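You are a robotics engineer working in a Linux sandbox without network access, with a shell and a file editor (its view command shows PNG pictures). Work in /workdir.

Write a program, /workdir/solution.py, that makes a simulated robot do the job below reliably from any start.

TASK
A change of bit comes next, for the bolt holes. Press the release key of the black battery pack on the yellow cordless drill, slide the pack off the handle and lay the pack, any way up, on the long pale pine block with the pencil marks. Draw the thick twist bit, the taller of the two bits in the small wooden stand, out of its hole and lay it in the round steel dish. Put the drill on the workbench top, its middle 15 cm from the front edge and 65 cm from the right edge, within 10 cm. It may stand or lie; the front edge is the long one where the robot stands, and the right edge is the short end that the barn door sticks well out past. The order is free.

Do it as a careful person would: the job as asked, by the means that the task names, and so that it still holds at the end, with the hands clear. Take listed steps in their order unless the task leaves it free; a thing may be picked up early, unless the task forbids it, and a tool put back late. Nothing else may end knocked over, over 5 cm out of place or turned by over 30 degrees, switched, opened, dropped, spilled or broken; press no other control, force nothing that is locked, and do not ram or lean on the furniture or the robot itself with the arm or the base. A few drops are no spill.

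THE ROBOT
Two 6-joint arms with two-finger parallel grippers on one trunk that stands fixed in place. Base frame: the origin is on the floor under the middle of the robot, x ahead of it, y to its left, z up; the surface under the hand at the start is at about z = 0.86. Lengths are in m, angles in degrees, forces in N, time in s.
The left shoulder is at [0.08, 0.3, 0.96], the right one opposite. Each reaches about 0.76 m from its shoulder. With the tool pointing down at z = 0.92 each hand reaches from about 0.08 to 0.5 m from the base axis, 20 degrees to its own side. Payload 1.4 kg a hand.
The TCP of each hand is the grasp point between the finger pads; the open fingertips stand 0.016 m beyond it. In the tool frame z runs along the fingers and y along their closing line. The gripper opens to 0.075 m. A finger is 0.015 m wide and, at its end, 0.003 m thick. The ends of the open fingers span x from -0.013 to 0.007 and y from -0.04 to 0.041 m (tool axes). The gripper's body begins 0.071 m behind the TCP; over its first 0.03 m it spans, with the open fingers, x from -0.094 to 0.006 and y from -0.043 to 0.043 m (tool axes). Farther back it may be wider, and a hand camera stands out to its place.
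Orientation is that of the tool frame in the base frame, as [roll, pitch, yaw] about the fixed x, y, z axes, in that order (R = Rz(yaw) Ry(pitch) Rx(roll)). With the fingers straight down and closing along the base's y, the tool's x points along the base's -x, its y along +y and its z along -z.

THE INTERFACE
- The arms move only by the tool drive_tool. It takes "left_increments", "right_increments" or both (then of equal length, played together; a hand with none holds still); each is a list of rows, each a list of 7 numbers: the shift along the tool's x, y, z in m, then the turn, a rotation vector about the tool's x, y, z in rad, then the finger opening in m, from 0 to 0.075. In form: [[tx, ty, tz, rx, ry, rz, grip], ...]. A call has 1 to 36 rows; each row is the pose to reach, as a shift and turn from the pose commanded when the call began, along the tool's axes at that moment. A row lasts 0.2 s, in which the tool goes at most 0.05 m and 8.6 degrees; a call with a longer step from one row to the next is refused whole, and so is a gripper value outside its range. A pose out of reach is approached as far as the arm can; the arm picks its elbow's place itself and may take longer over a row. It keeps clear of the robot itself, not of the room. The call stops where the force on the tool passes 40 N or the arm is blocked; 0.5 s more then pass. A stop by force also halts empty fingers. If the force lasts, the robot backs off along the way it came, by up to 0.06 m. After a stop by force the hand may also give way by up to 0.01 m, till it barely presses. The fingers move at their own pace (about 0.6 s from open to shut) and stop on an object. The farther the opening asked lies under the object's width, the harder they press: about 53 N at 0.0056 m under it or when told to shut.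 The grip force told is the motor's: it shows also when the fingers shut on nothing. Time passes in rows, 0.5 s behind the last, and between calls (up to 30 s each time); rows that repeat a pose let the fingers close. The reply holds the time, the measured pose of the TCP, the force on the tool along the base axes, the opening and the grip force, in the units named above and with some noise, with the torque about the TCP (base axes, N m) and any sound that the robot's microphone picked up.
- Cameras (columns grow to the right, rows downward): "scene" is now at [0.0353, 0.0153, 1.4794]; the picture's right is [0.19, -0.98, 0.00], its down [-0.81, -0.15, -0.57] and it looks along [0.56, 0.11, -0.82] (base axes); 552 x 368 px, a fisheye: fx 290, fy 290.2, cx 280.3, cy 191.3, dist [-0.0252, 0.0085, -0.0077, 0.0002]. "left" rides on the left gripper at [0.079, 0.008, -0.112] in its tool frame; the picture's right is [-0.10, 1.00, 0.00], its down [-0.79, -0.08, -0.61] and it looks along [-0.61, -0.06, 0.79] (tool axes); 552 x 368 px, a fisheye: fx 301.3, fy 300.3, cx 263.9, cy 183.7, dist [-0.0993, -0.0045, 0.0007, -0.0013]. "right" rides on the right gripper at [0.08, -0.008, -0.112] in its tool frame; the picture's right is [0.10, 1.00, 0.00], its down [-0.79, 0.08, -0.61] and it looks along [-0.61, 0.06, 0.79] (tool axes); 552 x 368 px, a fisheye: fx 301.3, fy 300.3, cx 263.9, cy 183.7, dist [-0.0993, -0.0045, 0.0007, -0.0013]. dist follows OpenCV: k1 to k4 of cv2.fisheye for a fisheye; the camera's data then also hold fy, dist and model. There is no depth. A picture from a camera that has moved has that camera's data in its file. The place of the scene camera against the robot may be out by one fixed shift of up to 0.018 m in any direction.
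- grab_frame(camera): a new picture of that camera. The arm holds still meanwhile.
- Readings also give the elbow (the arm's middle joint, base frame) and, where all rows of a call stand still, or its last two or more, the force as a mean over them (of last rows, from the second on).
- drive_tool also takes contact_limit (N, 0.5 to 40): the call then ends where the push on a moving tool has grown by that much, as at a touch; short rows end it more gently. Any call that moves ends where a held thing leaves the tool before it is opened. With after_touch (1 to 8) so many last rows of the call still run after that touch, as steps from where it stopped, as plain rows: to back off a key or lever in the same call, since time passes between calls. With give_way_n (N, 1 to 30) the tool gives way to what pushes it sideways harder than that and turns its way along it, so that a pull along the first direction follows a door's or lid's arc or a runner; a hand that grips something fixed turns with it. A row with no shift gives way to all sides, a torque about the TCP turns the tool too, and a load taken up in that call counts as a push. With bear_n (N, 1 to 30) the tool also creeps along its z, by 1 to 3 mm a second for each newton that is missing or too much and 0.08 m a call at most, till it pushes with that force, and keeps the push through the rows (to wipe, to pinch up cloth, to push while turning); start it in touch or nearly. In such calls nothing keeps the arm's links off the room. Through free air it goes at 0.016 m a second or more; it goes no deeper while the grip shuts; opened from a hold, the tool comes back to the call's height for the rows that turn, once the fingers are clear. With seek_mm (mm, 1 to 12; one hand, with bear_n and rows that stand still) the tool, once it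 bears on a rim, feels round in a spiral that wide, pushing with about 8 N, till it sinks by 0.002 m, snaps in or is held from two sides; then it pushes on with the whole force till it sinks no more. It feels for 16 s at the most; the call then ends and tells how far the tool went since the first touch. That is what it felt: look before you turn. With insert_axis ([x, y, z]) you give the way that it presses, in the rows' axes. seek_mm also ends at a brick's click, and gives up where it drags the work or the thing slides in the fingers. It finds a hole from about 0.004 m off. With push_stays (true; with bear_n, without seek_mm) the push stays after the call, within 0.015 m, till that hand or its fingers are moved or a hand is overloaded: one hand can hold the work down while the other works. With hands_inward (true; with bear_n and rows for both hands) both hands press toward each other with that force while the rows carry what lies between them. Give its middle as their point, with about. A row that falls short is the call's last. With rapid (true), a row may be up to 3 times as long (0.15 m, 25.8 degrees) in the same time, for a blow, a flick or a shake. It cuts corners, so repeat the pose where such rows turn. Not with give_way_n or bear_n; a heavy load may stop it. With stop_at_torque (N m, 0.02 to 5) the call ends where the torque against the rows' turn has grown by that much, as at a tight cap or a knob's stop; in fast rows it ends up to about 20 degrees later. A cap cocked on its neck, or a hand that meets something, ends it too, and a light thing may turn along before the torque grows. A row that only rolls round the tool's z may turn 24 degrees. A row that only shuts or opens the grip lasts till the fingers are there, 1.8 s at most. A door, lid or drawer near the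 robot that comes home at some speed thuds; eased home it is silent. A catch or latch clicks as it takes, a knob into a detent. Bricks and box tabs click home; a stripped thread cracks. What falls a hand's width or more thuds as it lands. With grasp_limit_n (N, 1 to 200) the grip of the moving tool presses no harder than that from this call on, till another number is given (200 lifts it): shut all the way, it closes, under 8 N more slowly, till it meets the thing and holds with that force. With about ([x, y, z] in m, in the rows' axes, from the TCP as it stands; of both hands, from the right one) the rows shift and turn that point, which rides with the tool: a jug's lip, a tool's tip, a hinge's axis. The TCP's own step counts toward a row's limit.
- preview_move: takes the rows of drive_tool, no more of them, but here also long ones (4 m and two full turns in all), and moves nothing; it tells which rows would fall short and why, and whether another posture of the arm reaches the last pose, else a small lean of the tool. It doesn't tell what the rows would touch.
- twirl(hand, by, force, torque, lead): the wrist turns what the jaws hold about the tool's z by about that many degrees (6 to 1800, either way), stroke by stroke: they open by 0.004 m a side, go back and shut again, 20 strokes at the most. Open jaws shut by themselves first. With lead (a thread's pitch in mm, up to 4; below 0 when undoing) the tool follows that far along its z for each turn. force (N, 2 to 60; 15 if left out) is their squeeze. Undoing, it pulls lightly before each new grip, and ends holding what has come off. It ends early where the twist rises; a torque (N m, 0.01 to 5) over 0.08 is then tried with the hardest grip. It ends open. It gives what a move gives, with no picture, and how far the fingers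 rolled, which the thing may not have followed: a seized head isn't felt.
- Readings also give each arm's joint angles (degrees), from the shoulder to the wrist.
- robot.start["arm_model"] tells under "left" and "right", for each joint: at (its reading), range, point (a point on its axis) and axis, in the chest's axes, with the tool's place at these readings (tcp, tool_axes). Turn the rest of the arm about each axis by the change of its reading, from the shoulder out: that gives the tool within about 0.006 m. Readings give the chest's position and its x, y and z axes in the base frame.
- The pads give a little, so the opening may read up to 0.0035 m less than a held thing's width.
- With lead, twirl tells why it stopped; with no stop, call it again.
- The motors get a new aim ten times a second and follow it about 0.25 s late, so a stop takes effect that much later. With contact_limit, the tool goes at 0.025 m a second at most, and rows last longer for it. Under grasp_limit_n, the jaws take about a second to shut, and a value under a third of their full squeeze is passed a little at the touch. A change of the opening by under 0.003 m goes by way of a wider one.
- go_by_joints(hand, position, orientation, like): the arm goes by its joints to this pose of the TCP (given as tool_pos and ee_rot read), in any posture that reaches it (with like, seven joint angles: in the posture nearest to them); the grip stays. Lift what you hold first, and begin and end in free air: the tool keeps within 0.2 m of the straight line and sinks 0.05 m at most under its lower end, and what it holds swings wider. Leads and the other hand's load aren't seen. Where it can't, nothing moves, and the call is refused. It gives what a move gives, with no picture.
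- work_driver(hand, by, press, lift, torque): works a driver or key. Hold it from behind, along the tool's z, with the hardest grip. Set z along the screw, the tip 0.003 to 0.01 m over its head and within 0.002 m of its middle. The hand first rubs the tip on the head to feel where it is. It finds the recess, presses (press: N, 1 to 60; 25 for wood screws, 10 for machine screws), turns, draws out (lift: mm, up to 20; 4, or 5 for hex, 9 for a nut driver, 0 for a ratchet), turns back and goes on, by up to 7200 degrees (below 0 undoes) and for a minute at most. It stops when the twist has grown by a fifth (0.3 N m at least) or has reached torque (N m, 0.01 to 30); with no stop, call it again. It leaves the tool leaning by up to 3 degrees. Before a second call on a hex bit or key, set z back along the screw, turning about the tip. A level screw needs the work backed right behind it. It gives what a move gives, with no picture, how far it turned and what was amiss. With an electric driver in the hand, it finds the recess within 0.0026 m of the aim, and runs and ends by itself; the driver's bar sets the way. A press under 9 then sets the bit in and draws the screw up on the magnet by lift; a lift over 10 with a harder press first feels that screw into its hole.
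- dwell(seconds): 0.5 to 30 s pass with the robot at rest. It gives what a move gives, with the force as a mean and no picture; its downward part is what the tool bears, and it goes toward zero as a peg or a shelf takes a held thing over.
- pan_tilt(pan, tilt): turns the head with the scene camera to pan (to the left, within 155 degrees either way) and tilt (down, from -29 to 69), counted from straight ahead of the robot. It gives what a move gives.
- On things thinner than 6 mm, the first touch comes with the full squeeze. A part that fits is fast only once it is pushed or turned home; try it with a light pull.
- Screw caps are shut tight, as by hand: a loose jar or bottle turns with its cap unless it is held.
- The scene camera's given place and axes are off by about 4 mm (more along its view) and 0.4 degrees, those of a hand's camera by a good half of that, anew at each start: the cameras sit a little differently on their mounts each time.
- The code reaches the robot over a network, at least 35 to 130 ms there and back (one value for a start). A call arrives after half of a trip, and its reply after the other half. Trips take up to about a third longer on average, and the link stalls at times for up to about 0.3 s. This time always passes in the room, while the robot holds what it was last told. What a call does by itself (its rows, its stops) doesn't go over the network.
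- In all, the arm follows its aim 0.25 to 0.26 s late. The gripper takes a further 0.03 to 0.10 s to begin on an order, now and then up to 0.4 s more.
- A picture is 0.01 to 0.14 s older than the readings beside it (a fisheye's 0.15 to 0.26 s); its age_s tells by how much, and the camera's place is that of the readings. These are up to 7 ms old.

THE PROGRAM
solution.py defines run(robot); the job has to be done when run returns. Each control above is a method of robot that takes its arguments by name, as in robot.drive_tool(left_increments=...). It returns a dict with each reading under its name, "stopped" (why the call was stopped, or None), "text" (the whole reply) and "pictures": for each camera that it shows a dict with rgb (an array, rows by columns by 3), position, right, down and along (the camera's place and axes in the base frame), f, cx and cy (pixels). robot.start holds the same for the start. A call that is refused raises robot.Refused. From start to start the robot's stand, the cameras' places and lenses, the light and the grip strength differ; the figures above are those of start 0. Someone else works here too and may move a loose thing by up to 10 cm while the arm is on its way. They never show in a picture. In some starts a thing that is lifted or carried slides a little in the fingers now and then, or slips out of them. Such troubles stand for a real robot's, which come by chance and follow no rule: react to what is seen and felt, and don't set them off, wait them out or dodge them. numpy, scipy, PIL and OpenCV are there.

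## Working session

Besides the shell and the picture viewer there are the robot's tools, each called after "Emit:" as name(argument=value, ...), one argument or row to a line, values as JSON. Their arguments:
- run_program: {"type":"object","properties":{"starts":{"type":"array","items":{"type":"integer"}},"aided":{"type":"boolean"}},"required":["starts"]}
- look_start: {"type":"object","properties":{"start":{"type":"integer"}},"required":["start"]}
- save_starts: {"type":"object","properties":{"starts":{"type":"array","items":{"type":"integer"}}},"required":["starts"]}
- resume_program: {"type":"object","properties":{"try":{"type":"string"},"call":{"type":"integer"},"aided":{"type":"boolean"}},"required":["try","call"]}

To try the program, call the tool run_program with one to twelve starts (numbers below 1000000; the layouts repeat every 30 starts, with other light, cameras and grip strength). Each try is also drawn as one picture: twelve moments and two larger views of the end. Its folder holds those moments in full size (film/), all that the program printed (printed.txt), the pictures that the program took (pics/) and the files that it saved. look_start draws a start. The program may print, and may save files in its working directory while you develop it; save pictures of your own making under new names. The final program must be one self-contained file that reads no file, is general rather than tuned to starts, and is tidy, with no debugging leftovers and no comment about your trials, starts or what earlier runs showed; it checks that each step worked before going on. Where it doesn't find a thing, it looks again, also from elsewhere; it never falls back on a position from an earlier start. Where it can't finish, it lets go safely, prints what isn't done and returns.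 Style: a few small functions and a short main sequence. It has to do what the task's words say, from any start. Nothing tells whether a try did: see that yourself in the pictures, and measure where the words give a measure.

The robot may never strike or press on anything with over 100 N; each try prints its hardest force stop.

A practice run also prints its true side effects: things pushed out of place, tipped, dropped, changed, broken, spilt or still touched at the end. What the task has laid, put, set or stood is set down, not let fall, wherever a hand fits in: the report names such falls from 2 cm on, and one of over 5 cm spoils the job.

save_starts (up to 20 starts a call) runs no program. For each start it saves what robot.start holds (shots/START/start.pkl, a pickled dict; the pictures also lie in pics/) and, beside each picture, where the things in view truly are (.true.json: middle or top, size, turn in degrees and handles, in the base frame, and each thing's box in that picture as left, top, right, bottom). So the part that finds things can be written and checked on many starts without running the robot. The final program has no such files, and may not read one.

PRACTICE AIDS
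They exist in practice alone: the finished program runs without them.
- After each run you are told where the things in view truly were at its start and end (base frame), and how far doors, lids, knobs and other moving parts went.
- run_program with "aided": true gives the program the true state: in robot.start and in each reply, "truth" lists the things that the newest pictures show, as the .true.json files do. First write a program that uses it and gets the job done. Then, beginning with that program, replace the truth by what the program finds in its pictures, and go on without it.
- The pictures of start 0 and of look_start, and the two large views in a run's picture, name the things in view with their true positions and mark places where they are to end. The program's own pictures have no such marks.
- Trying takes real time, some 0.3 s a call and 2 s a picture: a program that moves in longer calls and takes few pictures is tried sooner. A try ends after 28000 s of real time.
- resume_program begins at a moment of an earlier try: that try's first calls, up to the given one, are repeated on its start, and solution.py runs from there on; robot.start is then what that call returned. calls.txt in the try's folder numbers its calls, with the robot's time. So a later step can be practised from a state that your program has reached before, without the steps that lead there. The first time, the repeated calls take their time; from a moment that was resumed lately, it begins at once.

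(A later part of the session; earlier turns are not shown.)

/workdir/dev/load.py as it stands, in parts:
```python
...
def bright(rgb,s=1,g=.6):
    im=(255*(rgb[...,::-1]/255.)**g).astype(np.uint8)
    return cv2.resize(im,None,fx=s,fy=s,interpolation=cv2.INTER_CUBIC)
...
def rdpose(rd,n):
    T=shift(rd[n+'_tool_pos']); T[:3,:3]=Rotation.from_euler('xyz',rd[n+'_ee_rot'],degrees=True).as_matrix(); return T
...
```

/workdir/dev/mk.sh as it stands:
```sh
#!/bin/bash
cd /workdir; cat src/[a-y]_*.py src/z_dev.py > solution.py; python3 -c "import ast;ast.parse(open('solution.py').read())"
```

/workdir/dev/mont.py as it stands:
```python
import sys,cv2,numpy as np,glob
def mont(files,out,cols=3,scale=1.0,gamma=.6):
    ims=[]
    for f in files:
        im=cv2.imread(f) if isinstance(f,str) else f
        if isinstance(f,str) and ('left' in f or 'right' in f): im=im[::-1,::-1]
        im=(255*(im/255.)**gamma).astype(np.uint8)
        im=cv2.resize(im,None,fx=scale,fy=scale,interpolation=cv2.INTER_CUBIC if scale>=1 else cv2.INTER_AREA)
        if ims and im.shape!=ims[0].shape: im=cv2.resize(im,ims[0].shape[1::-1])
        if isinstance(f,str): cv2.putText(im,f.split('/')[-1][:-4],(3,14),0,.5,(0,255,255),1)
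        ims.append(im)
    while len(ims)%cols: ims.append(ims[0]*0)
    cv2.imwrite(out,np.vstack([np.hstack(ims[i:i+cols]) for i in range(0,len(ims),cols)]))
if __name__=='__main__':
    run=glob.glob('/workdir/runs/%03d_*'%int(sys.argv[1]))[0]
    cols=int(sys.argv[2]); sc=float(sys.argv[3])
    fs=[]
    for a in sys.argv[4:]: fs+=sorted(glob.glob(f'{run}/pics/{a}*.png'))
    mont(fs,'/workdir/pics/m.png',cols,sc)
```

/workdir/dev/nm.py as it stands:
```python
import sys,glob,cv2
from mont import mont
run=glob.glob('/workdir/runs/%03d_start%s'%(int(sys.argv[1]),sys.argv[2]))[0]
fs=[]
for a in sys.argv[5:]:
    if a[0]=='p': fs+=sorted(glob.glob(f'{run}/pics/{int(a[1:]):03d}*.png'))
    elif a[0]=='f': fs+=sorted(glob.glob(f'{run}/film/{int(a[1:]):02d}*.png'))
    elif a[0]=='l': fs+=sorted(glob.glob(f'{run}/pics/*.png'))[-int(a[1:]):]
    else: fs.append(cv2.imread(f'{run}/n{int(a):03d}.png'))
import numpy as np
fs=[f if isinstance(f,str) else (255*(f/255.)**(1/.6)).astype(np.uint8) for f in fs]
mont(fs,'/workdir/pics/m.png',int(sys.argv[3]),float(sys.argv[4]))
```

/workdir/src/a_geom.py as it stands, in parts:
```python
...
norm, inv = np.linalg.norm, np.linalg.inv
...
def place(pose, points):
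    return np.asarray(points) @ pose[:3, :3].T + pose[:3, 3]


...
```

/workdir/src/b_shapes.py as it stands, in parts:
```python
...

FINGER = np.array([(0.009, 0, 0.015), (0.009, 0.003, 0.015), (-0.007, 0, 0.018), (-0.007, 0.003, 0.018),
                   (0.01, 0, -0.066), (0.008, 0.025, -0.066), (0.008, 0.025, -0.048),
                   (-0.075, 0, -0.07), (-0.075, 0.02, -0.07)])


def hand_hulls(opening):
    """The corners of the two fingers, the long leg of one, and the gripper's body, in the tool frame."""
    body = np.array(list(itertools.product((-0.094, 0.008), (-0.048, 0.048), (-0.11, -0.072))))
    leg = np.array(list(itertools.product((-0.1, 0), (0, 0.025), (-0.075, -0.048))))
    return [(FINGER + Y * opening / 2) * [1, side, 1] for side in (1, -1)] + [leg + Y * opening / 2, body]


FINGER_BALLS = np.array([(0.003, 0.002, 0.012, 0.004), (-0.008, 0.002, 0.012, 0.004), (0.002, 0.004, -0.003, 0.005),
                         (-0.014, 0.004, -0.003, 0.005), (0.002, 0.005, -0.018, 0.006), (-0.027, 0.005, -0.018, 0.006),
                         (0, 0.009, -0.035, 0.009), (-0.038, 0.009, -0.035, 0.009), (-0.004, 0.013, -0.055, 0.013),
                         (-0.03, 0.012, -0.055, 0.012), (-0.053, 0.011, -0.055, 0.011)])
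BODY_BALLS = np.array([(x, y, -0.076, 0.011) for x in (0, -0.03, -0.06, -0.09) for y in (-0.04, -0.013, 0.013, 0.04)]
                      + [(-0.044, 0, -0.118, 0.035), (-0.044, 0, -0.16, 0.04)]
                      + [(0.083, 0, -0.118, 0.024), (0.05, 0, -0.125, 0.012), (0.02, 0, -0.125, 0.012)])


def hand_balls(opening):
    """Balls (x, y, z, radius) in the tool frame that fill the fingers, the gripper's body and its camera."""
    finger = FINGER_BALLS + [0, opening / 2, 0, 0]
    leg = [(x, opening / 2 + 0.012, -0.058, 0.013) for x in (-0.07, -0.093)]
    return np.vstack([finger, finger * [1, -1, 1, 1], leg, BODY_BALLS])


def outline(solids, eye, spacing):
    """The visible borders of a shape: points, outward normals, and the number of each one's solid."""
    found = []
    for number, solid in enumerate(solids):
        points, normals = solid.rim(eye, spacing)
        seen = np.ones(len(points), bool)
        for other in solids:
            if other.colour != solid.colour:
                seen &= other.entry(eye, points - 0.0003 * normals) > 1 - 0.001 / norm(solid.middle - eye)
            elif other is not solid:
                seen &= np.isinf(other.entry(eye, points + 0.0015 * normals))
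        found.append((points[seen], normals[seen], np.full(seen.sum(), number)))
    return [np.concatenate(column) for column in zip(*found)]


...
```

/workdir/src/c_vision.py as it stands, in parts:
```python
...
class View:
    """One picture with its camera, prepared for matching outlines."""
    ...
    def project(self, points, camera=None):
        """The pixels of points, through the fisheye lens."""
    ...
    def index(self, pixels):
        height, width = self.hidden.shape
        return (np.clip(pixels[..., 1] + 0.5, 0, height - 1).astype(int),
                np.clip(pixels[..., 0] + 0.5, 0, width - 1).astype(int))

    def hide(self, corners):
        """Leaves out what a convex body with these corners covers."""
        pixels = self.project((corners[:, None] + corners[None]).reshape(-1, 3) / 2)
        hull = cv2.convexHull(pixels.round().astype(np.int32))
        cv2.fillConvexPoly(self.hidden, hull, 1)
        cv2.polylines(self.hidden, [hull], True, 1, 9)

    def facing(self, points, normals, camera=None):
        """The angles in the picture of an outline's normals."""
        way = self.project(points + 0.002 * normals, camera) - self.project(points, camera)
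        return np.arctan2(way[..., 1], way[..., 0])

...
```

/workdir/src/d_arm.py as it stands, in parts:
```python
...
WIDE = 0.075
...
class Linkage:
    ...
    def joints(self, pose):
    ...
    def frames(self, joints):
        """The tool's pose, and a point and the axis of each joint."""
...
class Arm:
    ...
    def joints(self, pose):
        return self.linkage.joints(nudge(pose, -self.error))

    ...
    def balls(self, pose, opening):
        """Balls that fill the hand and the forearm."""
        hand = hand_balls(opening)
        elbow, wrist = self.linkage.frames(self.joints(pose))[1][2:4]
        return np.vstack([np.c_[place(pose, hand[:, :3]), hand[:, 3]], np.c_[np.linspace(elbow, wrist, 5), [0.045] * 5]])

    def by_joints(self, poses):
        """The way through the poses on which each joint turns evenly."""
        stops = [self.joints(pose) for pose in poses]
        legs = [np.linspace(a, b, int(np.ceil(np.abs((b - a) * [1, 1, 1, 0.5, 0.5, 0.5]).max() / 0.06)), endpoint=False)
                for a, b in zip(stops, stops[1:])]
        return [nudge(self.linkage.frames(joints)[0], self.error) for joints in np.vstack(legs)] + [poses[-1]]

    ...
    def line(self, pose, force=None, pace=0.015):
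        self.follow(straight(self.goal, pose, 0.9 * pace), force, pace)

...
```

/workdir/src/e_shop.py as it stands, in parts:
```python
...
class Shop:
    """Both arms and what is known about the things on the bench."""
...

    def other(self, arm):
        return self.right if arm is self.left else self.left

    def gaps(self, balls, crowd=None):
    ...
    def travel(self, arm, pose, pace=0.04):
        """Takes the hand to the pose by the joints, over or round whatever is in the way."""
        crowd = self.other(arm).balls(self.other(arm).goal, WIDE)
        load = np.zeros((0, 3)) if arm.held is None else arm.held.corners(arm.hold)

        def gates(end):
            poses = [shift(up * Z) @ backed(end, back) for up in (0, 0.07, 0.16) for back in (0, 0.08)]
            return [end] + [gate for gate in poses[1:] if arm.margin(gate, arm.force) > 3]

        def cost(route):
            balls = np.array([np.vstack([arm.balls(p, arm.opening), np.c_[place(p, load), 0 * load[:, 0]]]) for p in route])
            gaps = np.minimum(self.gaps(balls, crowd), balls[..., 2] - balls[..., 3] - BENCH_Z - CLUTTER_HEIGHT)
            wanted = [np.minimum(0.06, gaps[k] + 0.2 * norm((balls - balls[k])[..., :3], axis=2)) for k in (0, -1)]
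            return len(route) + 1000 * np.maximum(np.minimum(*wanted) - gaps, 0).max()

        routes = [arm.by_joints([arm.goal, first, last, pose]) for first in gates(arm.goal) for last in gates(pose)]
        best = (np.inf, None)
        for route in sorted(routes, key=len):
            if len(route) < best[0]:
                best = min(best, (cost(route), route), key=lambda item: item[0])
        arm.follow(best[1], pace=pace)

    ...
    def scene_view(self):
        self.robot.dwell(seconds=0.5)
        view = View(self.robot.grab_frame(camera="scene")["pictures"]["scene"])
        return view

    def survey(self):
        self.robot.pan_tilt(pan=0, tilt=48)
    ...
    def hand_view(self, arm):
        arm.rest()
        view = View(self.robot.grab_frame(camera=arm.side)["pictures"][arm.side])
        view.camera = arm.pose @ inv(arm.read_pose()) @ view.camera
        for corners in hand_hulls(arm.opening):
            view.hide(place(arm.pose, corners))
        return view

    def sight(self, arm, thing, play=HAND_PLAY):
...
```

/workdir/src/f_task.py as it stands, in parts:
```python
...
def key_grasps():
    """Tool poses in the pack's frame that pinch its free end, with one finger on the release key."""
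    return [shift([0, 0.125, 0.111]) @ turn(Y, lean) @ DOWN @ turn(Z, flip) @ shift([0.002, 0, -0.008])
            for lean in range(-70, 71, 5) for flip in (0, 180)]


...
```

```bash
cd /workdir; ls runs | tail -1; cat runs/011*/trace.txt | grep -v 'survey [pb]\|survey dish' | grep -v '^ ' | cut -c1-200
```

```text
011_start0
D[556 91 918 -178 1] P[552 215 924 -178 1] blk[510 390 879 -90 0] B[580 -62 933 180 0] dish[535 -259 880 180 0]
[1] survey drill [0.55  0.085 0.859] [-1. -0.  0.] 0.48 0.64
choose drill right -10.3 [[0.2, -0.64, 0.74, 0.0], [-0.97, 0.0, 0.26, 0.02], [-0.17, -0.77, -0.62, 0.04]]
#4 t103 r [0.419 0.069 1.066] e[-49 -8 97][0 0 0] f[0 0 0] F[0 1 2] o65.9 st[580 -110 877 -90 0]
#5 t105 r [0.462 0.081 0.974] e[-7 3 5][0 -1 0] f[0 0 0] F[0 2 1] o65.9
[5] sight drill [0.553 0.088 0.859] [-1. -0.  1.] 0.44 [-16  10  11][-0.  -3.4 -1.4]
#8 t110 r [0.512 0.098 0.935] e[-4 2 4][0 -1 0] f[0 0 0] F[-5 -5 0] o65.9
#9 t111 r [0.515 0.096 0.932] e[-1 0 1][0 0 0] f[0 0 0] F[-5 -4 -1] o65.9
[6] sight drill [0.553 0.092 0.859] [-1. -0.  0.] 0.37 [ 1 -1  1][-0.7 -0.5 -0.4]
#12 t115 r [0.521 0.101 0.929] e[0 -1 1][0 0 0] f[0 0 0] F[-4 -5 -1] o65.9
#13 t117 r [0.552 0.112 0.902] e[-2 -1 1][0 0 0] f[0 0 0] F[-6 -6 0] o65.9
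#16 t119 r [0.55 0.111 0.899] e[-4 -2 -1][-1 1 1] f[0 0 0] F[-3 -1 1] o49.0
#17 t121 r [0.549 0.112 0.896] e[-5 -1 -4][-1 1 1] f[0 0 -8] F[-6 -5 10] o49.0
choose drill left -19.8 [[-0.87, 0.0, 0.5, -0.01], [0.0, 1.0, 0.0, 0.12], [-0.5, 0.0, -0.87, 0.12]]
#20 t127 l [0.488 0.222 1.068] e[-4 1 -1][1 0 0] f[0 0 0] F[-6 2 -4] o74.9
[7] sight drill [0.553 0.088 0.859] [-1. -0.  3.] 0.20 [-10   0  11][-1.3 -0.2 -2.3]
Traceback (most recent call last):
<run_path>.Trouble: the drill is not where it was
```

```bash
cd /workdir/dev; python3 nm.py 11 0 2 1.3 5 l2 f11
```

```text
(no output)
```

View /workdir/pics/m.png

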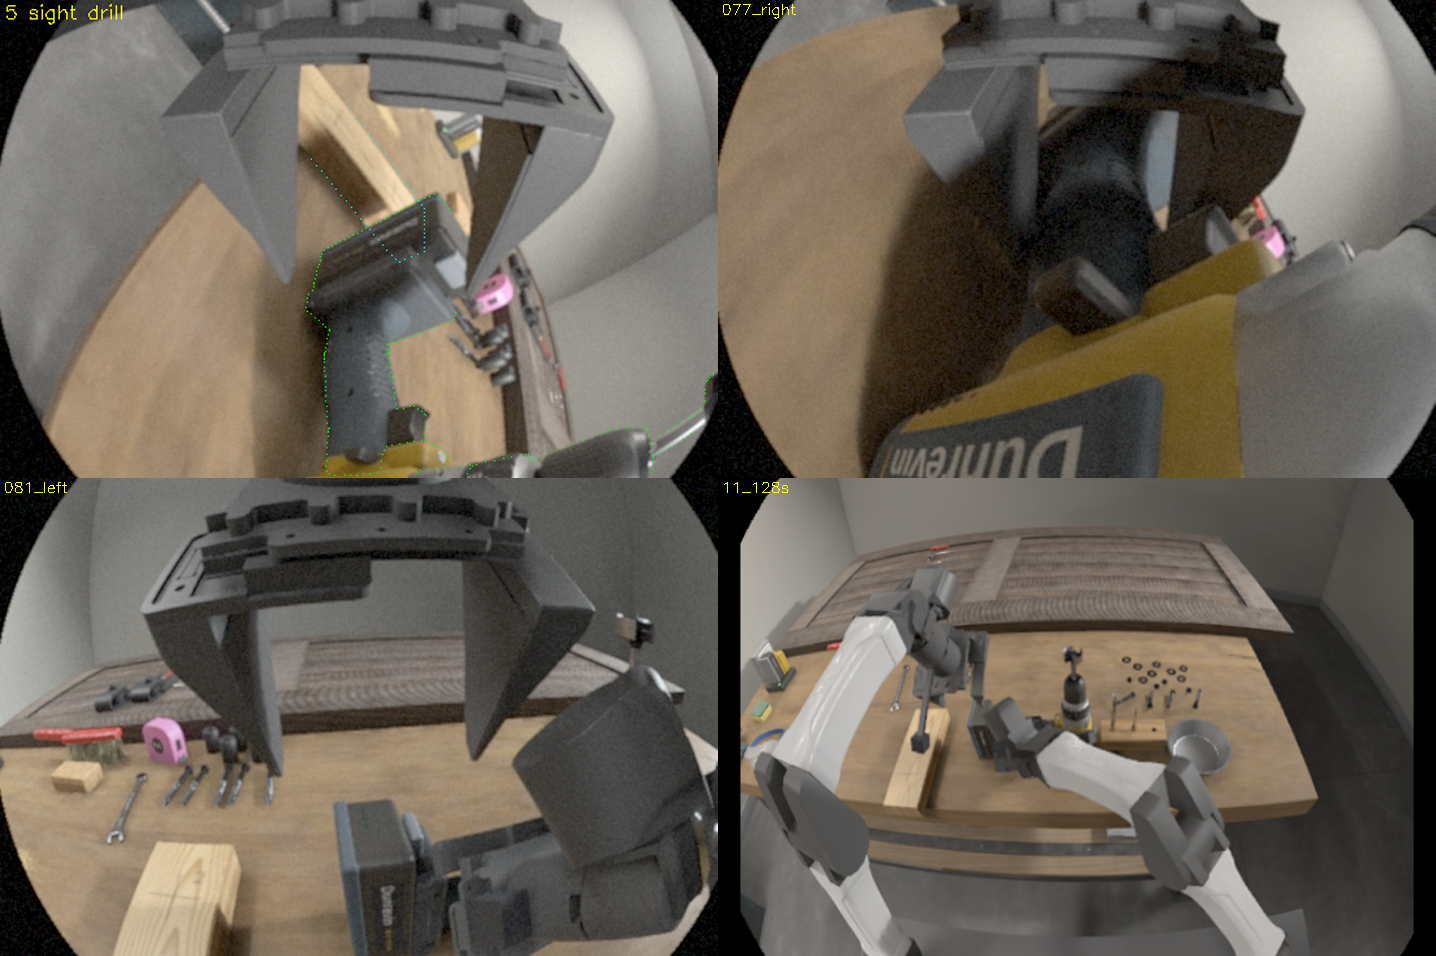

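```bash
cd /workdir/dev; cat > t15.py <<'E'
from load import *
L=pickle.load(open('../runs/009_start0/log.pkl','rb')); ims=[]; V=[]
for e in L[1:]:
    if e.get('call')=='dwell': rd=e['rep']
    if e.get('call')=='grab_frame' and 'left' in e['rep']['pictures']:
        v=View(e['rep']['pictures']['left']); M=rdpose(rd,'left'); v.camera=inv(M)@v.camera; V.append((v,rd['left_opening']))
if __name__=='__main__':
  for v,o in (V[2],V[4]):
    s=2.4; im=bright(v.picture['rgb'],s,.7)[::-1,::-1].copy()
    im=im[:600,200:1150].copy()
    for x in range(0,950,50): cv2.line(im,(x,0),(x,6),(0,255,255))
    ims.append(im)
  mont(ims,'/workdir/pics/m.png',2,1)
E
python3 t15.py
```

```text
(no output)
```

View /workdir/pics/m.png

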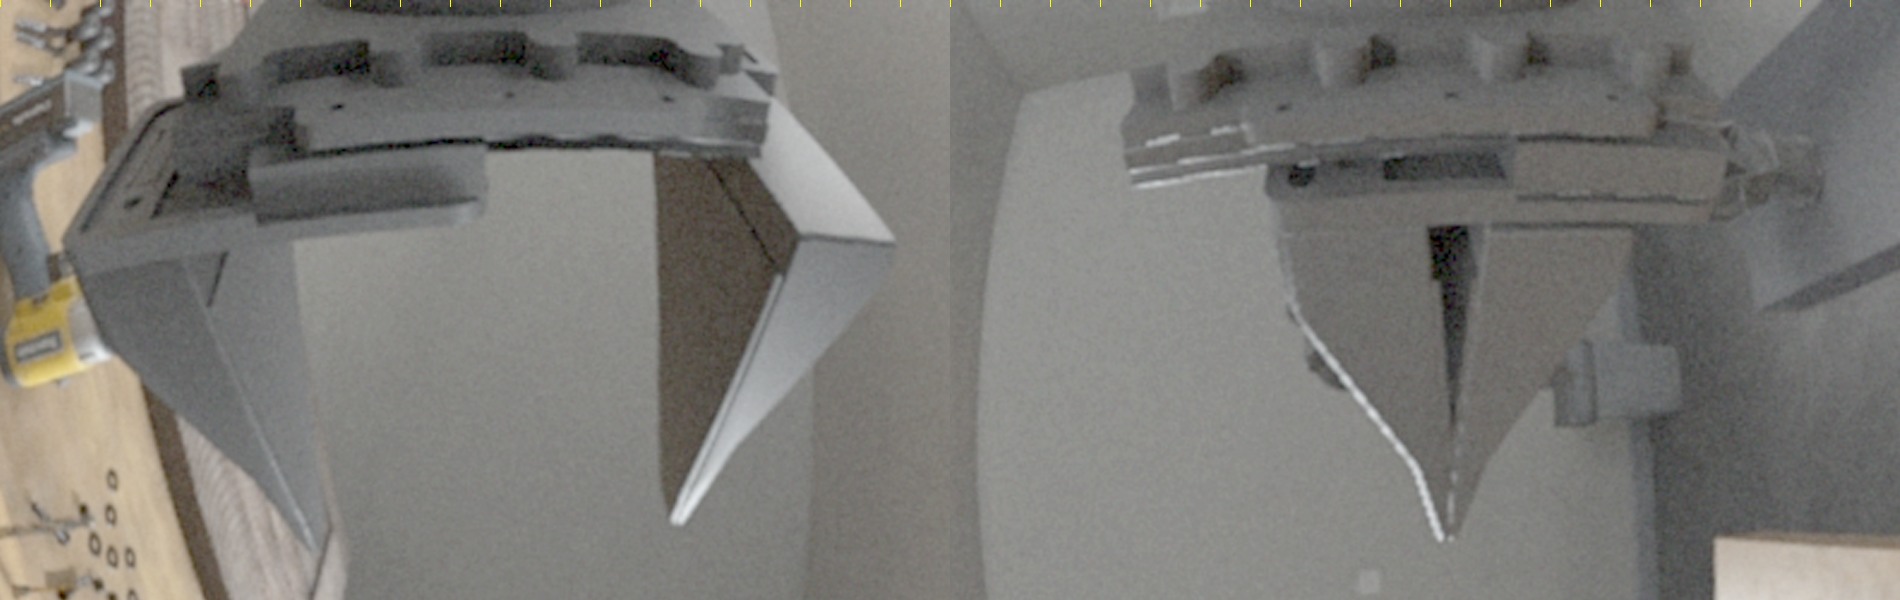

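```bash
cd /workdir/dev; cat > t16.py <<'E'
from t15 import *
from scipy.optimize import least_squares
def px(u): return np.array([551-((u[0]+200+.5)/2.4-.5),367-((u[1]+.5)/2.4-.5)])
for n,sg,a,b in [('bar end',1,(484,200),(771,205)),('bar end top',1,(484,143),(777,150)),('-y inner base',-1,(802,238),(536,227)),('-y outer base',-1,(895,242),(681,230)),('-y tip',-1,(677,524),(501,541)),('+y tip',1,(312,552),(494,541)),('+y outer',1,(78,272),(325,234)),('hole',1,(134,203),(351,176))]:
    r=least_squares(lambda p:np.r_[V[2][0].project(p+sg*Y*V[2][1]/2)-px(a),V[4][0].project(p+sg*Y*V[4][1]/2)-px(b)],[0.001,0.001,-.03],diff_step=None,x_scale=.01,jac=lambda p:np.array([(np.r_[V[2][0].project(p+d+sg*Y*V[2][1]/2),V[4][0].project(p+d+sg*Y*V[4][1]/2)]-np.r_[V[2][0].project(p+sg*Y*V[2][1]/2),V[4][0].project(p+sg*Y*V[4][1]/2)])/1e-4 for d in 1e-4*np.eye(3)]).T)
    print(n,(r.x*1000).round(1),r.fun.round(1))
print(V[2][1],V[4][1])
E
python3 t16.py; cd ..; python3 - <<'E'
p='src/b_shapes.py'; s=open(p).read()
a=s.index('FINGER = '); b=s.index('def outline(')
s=s[:a]+'''FINGER = np.array([(0.009, 0, 0.015), (0.009, 0.003, 0.015), (-0.007, 0, 0.018), (-0.007, 0.003, 0.018),
                   (0.01, 0, -0.07), (0.008, 0.025, -0.07), (0.008, 0.025, -0.048),
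                   (-0.08, 0, -0.07), (-0.08, 0.02, -0.07)])


def hand_hulls(opening):
    """The corners of the two fingers and of the gripper's body, in the tool frame."""
    body = np.array(list(itertools.product((-0.097, 0.008), (-0.048, 0.048), (-0.11, -0.058))))
    return [(FINGER + Y * opening / 2) * [1, side, 1] for side in (1, -1)] + [body]


FINGER_BALLS = np.array([(0.003, 0.002, 0.012, 0.004), (-0.008, 0.002, 0.012, 0.004), (0.002, 0.004, -0.003, 0.005),
                         (-0.014, 0.004, -0.003, 0.005), (0.002, 0.005, -0.018, 0.006), (-0.027, 0.005, -0.018, 0.006),
                         (0, 0.009, -0.035, 0.009), (-0.038, 0.009, -0.035, 0.009), (-0.004, 0.013, -0.058, 0.013),
                         (-0.03, 0.012, -0.058, 0.012), (-0.06, 0.011, -0.06, 0.011), (-0.087, 0.011, -0.066, 0.011)])
BODY_BALLS = np.array([(x, y, -0.069, 0.011) for x in (-0.002, -0.03, -0.06, -0.087) for y in (-0.036, -0.012, 0.012, 0.036)]
                      + [(-0.044, 0, -0.11, 0.035), (-0.044, 0, -0.165, 0.04)]
                      + [(0.083, 0, -0.118, 0.018), (0.05, 0, -0.125, 0.008), (0.02, 0, -0.125, 0.008)])


def hand_balls(opening):
    """Balls (x, y, z, radius) in the tool frame that fill the fingers, the gripper's body and its camera."""
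    finger = FINGER_BALLS + [0, opening / 2, 0, 0]
    return np.vstack([finger, finger * [1, -1, 1, 1], BODY_BALLS])


'''+s[b:]
open(p,'w').write(s)
p='src/d_arm.py'; s=open(p).read()
a=s.index('        """Balls that fill the hand and'); b=s.index('    def by_joints')
s=s[:a]+'''        """Balls that fill the hand and the arm."""
        hand = hand_balls(opening)
        shoulder, elbow, wrist = self.linkage.frames(self.joints(pose))[1][1:4]
        links = np.vstack([np.linspace(shoulder, elbow, 5, endpoint=False), np.linspace(elbow, wrist, 6)])
        return np.vstack([np.c_[place(pose, hand[:, :3]), hand[:, 3]], np.c_[links, [0.045] * len(links)]])

'''+s[b:]
open(p,'w').write(s)
E
cd dev; cat > t17.py <<'E'
from load import *
def balls_on(im,v,B,s):
    for b in B:
        u=(v.project(b[:3])+.5)*s-.5; cv2.circle(im,(int(u[0]),int(u[1])),int(s*v.picture['f']*b[3]/norm(b[:3]-v.camera[:3,3])),(0,255,0),1)
L=pickle.load(open('../runs/009_start0/log.pkl','rb')); ims=[]
class R: start=L[0]
S=Shop(R)
k=0
for e in L[1:]:
    if e.get('call')=='dwell': rd=e['rep']
    if e.get('call')=='grab_frame' and 'scene' in e['rep']['pictures']:
        k+=1
        if k in (3,):
            v=View(e['rep']['pictures']['scene']); im=bright(v.picture['rgb'],1.5,1)
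            for a in S.arms: balls_on(im,v,a.balls(rdpose(rd,a.side),rd[a.side+'_opening']),1.5)
            ims.append(im)
v=View(L[0]['pictures']['scene']); im=bright(v.picture['rgb'],1.5,1); rd=L[0]
for a in S.arms: balls_on(im,v,a.balls(rdpose(rd,a.side),rd[a.side+'_opening']),1.5)
ims.append(im)
L=pickle.load(open('../runs/011_start0/log.pkl','rb'))
for e in L[1:]:
    if e.get('call')=='dwell': rd=e['rep']
    if e.get('call')=='grab_frame' and 'left' in e['rep']['pictures']:
        v=View(e['rep']['pictures']['left']); im=bright(v.picture['rgb'],1.5,1); v.camera=L[-1]['camera']
        balls_on(im,v,S.right.balls(L[-1]['arms']['right'][0],rd['right_opening']),1.5); ims.append(im)
mont(ims,'/workdir/pics/m.png',2,1)
E
python3 t17.py
```

```text
bar end [  7.8 -36.4 -65.2] [-0.1 -1.4 -0.1  1.6]
bar end top [  5.7 -36.6 -72.5] [-0.  -0.4 -0.   0.4]
-y inner base [  8.5  -4.8 -60.8] [-0.1  1.1 -0.  -1. ]
-y outer base [  5.8 -24.9 -58.7] [ 0.1 -0.6 -0.   0.5]
-y tip [ 8.  -1.5 14.4] [-0.1 -0.6  0.   0.5]
+y tip [ 6.5 -0.2 16.2] [-0.1 -1.1  0.1  1.1]
+y outer [  2.3  21.9 -58.8] [-0.4 -1.5  0.2  1.3]
hole [-19.7  20.2 -55.2] [-0.6 -2.4  0.3  2.3]
0.0749 0.0
```

View /workdir/pics/m.png

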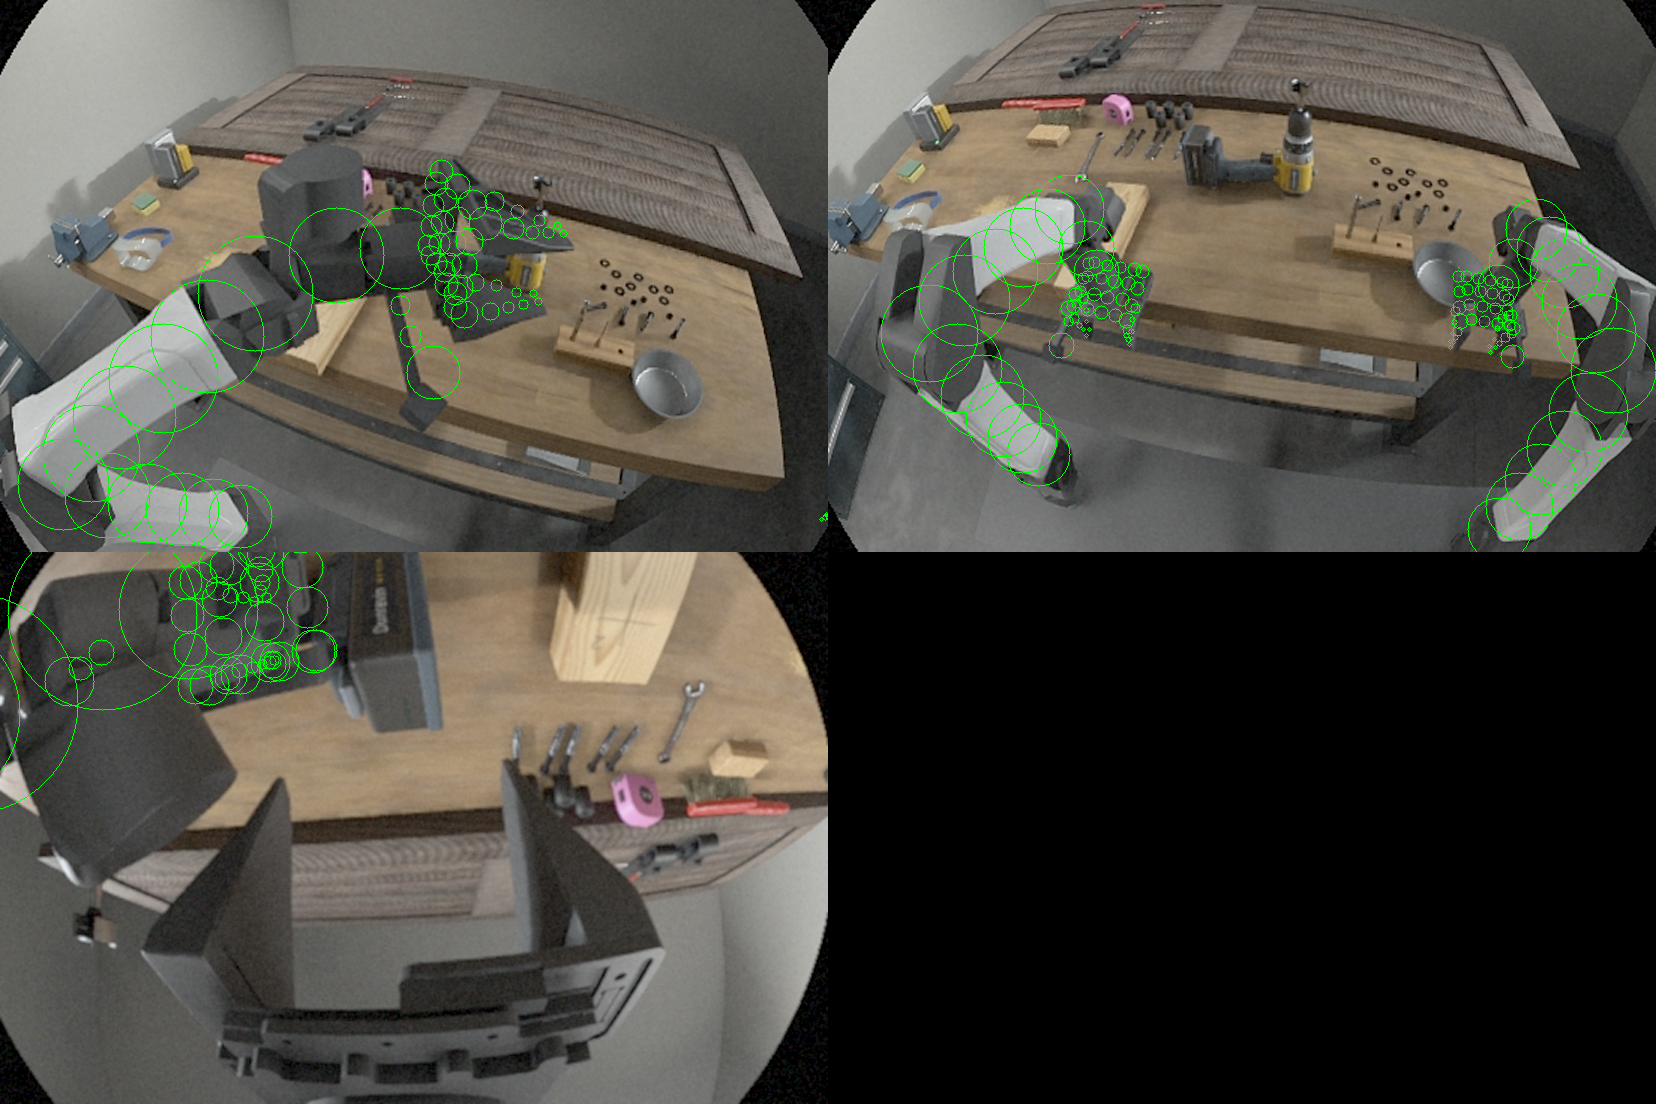

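```bash
cd /workdir; python3 - <<'E'
p='src/d_arm.py'; s=open(p).read()
a=s.index('        """Balls that fill the hand and'); b=s.index('    def by_joints')
s=s[:a]+'''        """Balls that fill the hand and the arm."""
        hand = hand_balls(opening)
        _, points, axes = self.linkage.frames(self.joints(pose))
        links = np.vstack([np.linspace(points[1], points[2], 5, endpoint=False), np.linspace(points[2], points[3], 6)])
        motor = np.r_[points[4] + 0.055 * axes[4], 0.038]
        return np.vstack([np.c_[place(pose, hand[:, :3]), hand[:, 3]], motor, np.c_[links, [0.045] * len(links)]])

'''+s[b:]
open(p,'w').write(s)
p='src/b_shapes.py'; s=open(p).read()
s=s.replace("(x, y, -0.069, 0.011) for x in","(x, y, -0.072, 0.011) for x in").replace("(-0.11, -0.058)","(-0.11, -0.062)").replace("(0.008, 0.025, -0.048)","(0.008, 0.025, -0.056)")
open(p,'w').write(s)
p='src/c_vision.py'; s=open(p).read()
s=s.replace('''    def facing(''','''    def hide_balls(self, balls):
        """Leaves out what these balls cover, with some room to spare."""
        ranges = norm(balls[:, :3] - self.camera[:3, 3], axis=1)
        radii = self.picture["f"] * np.arcsin(np.minimum((1.2 * balls[:, 3] + 0.006) / ranges, 1))
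        for pixel, radius in zip(self.project(balls[:, :3]), radii):
            cv2.circle(self.hidden, (int(pixel[0]), int(pixel[1])), int(radius), 1, -1)

    def facing(''')
open(p,'w').write(s)
p='src/e_shop.py'; s=open(p).read()
s=s.replace('''["scene"])
        return view''','''["scene"])
        for arm in self.arms:
            view.hide_balls(arm.balls(arm.pose, arm.opening))
        return view''').replace('''            view.hide(place(arm.pose, corners))
''','''            view.hide(place(arm.pose, corners))
        view.hide_balls(self.crowd(arm))
''').replace('''    def other(self, arm):
        return self.right if arm is self.left else self.left
''','''    def crowd(self, arm):
        """Balls that fill the other arm."""
        other = self.right if arm is self.left else self.left
        return other.balls(other.pose, other.opening)
''').replace("crowd = self.other(arm).balls(self.other(arm).goal, WIDE)","crowd = self.crowd(arm)")
open(p,'w').write(s)
p='src/f_task.py'; s=open(p).read()
s=s.replace("range(-70, 71, 5) for flip","(-40,) for flip")
open(p,'w').write(s)
E
dev/mk.sh
```

```text
(no output)
```

Emit:
resume_program(
  try="010_start0",
  call=43,
  aided=true,
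)

```text
start 0: the program ran to its end; ended at 166 s after 56 calls; force stops 0; side effects: drill is still touched; battery is still touched; battery latch is still touched; picture: runs/012_start0/film.png
truly, at the start (base frame, m): cordless drill middle [0.72, 0.125, 0.918], turned -180.0 degrees; black battery pack middle [0.72, 0.249, 0.924], turned -180.0 degrees; pine test block middle [0.51, 0.39, 0.879], turned -90.0 degrees; 3/8 inch twist bit middle [0.58, -0.062, 0.933], turned 180.0 degrees; steel parts dish middle [0.535, -0.259, 0.88], turned 180.0 degrees; workbench top top [0.695, 0.39, 0.86], turned -180.0 degrees; bit stand middle [0.58, -0.11, 0.877], turned -90.0 degrees; 1/8 inch pilot bit middle [0.58, -0.11, 0.915], turned 180.0 degrees; hex bolt middle [0.682, -0.288, 0.888], turned -163.0 degrees; hex bolt middle [0.702, -0.223, 0.866], turned -109.0 degrees; hex bolt middle [0.703, -0.171, 0.866], turned 83.0 degrees; hex bolt middle [0.702, -0.104, 0.866], turned -143.0 degrees; hex nut middle [0.751, -0.194, 0.864], turned -134.0 degrees; flat washer middle [0.778, -0.161, 0.861], turned -125.0 degrees; hex nut middle [0.774, -0.122, 0.864], turned -111.0 degrees; flat washer middle [0.804, -0.189, 0.861], turned -136.0 degrees
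truly, at the end (base frame, m): cordless drill middle [0.562, 0.093, 0.918], turned 176.0 degrees; black battery pack middle [0.555, 0.22, 1.051], turned 177.0 degrees; pine test block middle [0.51, 0.39, 0.879], turned -90.0 degrees; 3/8 inch twist bit middle [0.58, -0.062, 0.933], turned 180.0 degrees; steel parts dish middle [0.535, -0.259, 0.88], turned 180.0 degrees; workbench top top [0.695, 0.39, 0.86], turned -180.0 degrees; black battery pack release key middle [0.554, 0.201, 1.097], turned to 9.0 degrees (shut 0.0, open 9.0); drill trigger middle [0.561, 0.08, 0.935], slid to -0.0 (shut 0.0, open 0.009); drill direction switch middle [0.554, 0.057, 0.923], slid to 0.005 (shut -0.005, open 0.005); drill clutch collar middle [0.556, 0.021, 0.992], turned to 0.0 degrees (shut 0.0, open 240.0); drill chuck middle [0.556, 0.022, 1.03], turned to 0.0 degrees (shut 0.0, open 360.0); chuck sleeve middle [0.556, 0.022, 1.031], turned to 0.0 degrees (shut 0.0, open 180.0); 35 mm Forstner bit middle [0.555, 0.023, 1.074], turned 176.0 degrees; bit stand middle [0.58, -0.11, 0.877], turned -90.0 degrees; hex bolt middle [0.702, -0.104, 0.866], turned -143.0 degrees; hex bolt middle [0.703, -0.171, 0.866], turned 83.0 degrees
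truly, parts that move: chuck sleeve turns from 0 (shut) to 180 (open) degrees: 0 at the start, 0 to 0 on the way, 0 at the end; drill clutch collar turns from 0 (shut) to 240 (open) degrees: 0 at the start, 0 to 0 on the way, 0 at the end; drill trigger slides from 0 (shut) to 9 (open) mm: -0 at the start, -0 to -0 on the way, -0 at the end; black battery pack release key turns from 0 (shut) to 9 (open) degrees: -0 at the start, -0 to 9 on the way, 9 at the end; drill direction switch slides from -5 (shut) to 5 (open) mm: 5 at the start, 5 to 5 on the way, 5 at the end; drill chuck turns from 0 (shut) to 360 (open) degrees: 0 at the start, 0 to 0 on the way, 0 at the end; drill gear slider slides from 0 (shut) to 12 (open) mm: -0 at the start, -0 to -0 on the way, -0 at the end
```

```bash
cd /workdir; cat runs/012*/trace.txt | sed -n '/choose drill left/,$p' | grep -v '^  ' | cut -c1-200; cd dev; python3 nm.py 12 0 3 1 7 8 l4
```

```text
choose drill left -30.0 [[-0.77, 0.0, 0.64, -0.01], [0.0, 1.0, 0.0, 0.12], [-0.64, 0.0, -0.77, 0.12]]
#20 t126 l [0.468 0.221 1.055] e[-4 1 -2][1 0 0] f[0 0 0] F[-7 2 -4] o74.9
[7] sight drill [0.553 0.089 0.859] [-1. -0.  3.] 0.57 [-10  -2   8][-0.3 -0.7 -1.4]
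#23 t130 l [0.504 0.221 1.006] e[-4 6 -5][2 1 0] f[0 0 0] F[3 1 1] o74.9 D[559 91 918 179 1] P[563 215 924 179 1] ! ['the right forearm leant on something, up to 11 N']
#24 t131 l [0.504 0.22 1.006] e[-4 5 -5][1 1 0] f[0 0 0] F[-6 3 -3] o74.9
#25 t132 l [0.505 0.219 1.008] e[-4 4 -3][1 1 0] f[0 0 0] F[0 2 0] o74.9
#26 t133 l [0.505 0.219 1.008] e[-3 4 -2][1 1 0] f[0 0 0] F[-3 3 -1] o74.9
[8] sight drill [0.557 0.086 0.859] [-1. -0.  0.] 0.56 [-4  0 -1][0.4 0.  0.5]
#29 t136 l [0.524 0.209 1.013] e[3 -5 6][-1 -1 -1] f[0 0 0] F[-5 2 -2] o74.9 D[561 91 918 176 1] P[569 214 924 176 1]
#30 t138 l [0.553 0.203 0.981] e[4 -11 9][-2 -2 -1] f[0 0 0] F[-5 1 -2] o74.9
#31 t139 l [0.554 0.209 0.976] e[4 -5 3][-1 -1 0] f[0 0 0] F[-2 1 -1] o74.9
#32 t140 l [0.553 0.211 0.975] e[3 -3 2][-1 -1 0] f[0 0 0] F[0 0 0] o74.9
#33 t141 l [0.552 0.212 0.974] e[3 -1 1][0 -1 0] f[0 0 0] F[4 -2 3] o74.9
#36 t144 l [0.551 0.213 0.974] e[2 0 1][-1 0 0] f[0 0 0] F[1 1 2] o50.0 ! ['heard: click']
#39 t147 l [0.552 0.214 0.974] e[2 0 2][-1 -1 0] f[0 0 2] F[6 0 0] o50.0
#40 t148 l [0.552 0.214 0.975] e[2 1 0][-1 0 0] f[0 0 4] F[-1 1 -5] o50.0
#41 t149 l [0.552 0.213 0.975] e[2 0 1][-1 0 0] f[0 0 7] F[0 0 -7] o50.0
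#42 t151 l [0.552 0.214 0.976] e[2 0 1][-1 0 0] f[0 0 9] F[-3 1 -10] o50.0
#43 t152 l [0.552 0.214 0.977] e[2 0 1][-1 0 0] f[0 0 11] F[-2 0 -12] o50.0
#44 t153 l [0.551 0.214 0.978] e[2 0 2][0 0 0] f[0 0 13] F[2 0 -12] o49.7 P[568 215 926 177 1]
#45 t155 l [0.55 0.215 0.997] e[0 2 19][0 -2 0] f[0 0 15] F[-2 1 -10] o49.7 D[561 93 918 177 1] P[568 217 944 177 2] ! ['heard: pop']
#46 t156 l [0.548 0.217 1.02 ] e[-1 3 23][0 -2 0] f[0 0 14] F[-3 1 -10] o49.7 P[567 218 969 177 3]
#47 t157 l [0.546 0.217 1.044] e[-3 4 24][0 -2 0] f[0 0 12] F[-1 0 -6] o49.7 P[566 219 993 177 3]
#48 t158 l [0.541 0.218 1.059] e[-9 5 15][0 -1 0] f[0 0 10] F[-12 2 -12] o49.7 P[559 220 1008 177 2]
#49 t159 l [0.539 0.218 1.069] e[-10 5 10][1 0 0] f[0 0 9] F[-6 0 -10] o49.7 P[557 221 1018 177 1]
#50 t161 l [0.539 0.218 1.082] e[-11 5 13][1 0 0] f[0 0 9] F[-7 1 -11] o49.7 P[556 220 1030 177 1]
#51 t162 l [0.537 0.219 1.093] e[-12 5 11][1 0 0] f[0 0 9] F[-8 3 -10] o49.7 P[555 221 1041 177 1]
#52 t163 l [0.538 0.218 1.102] e[-12 5 10][1 0 0] f[0 0 9] F[-7 2 -11] o49.7 P[555 221 1051 177 1]
```

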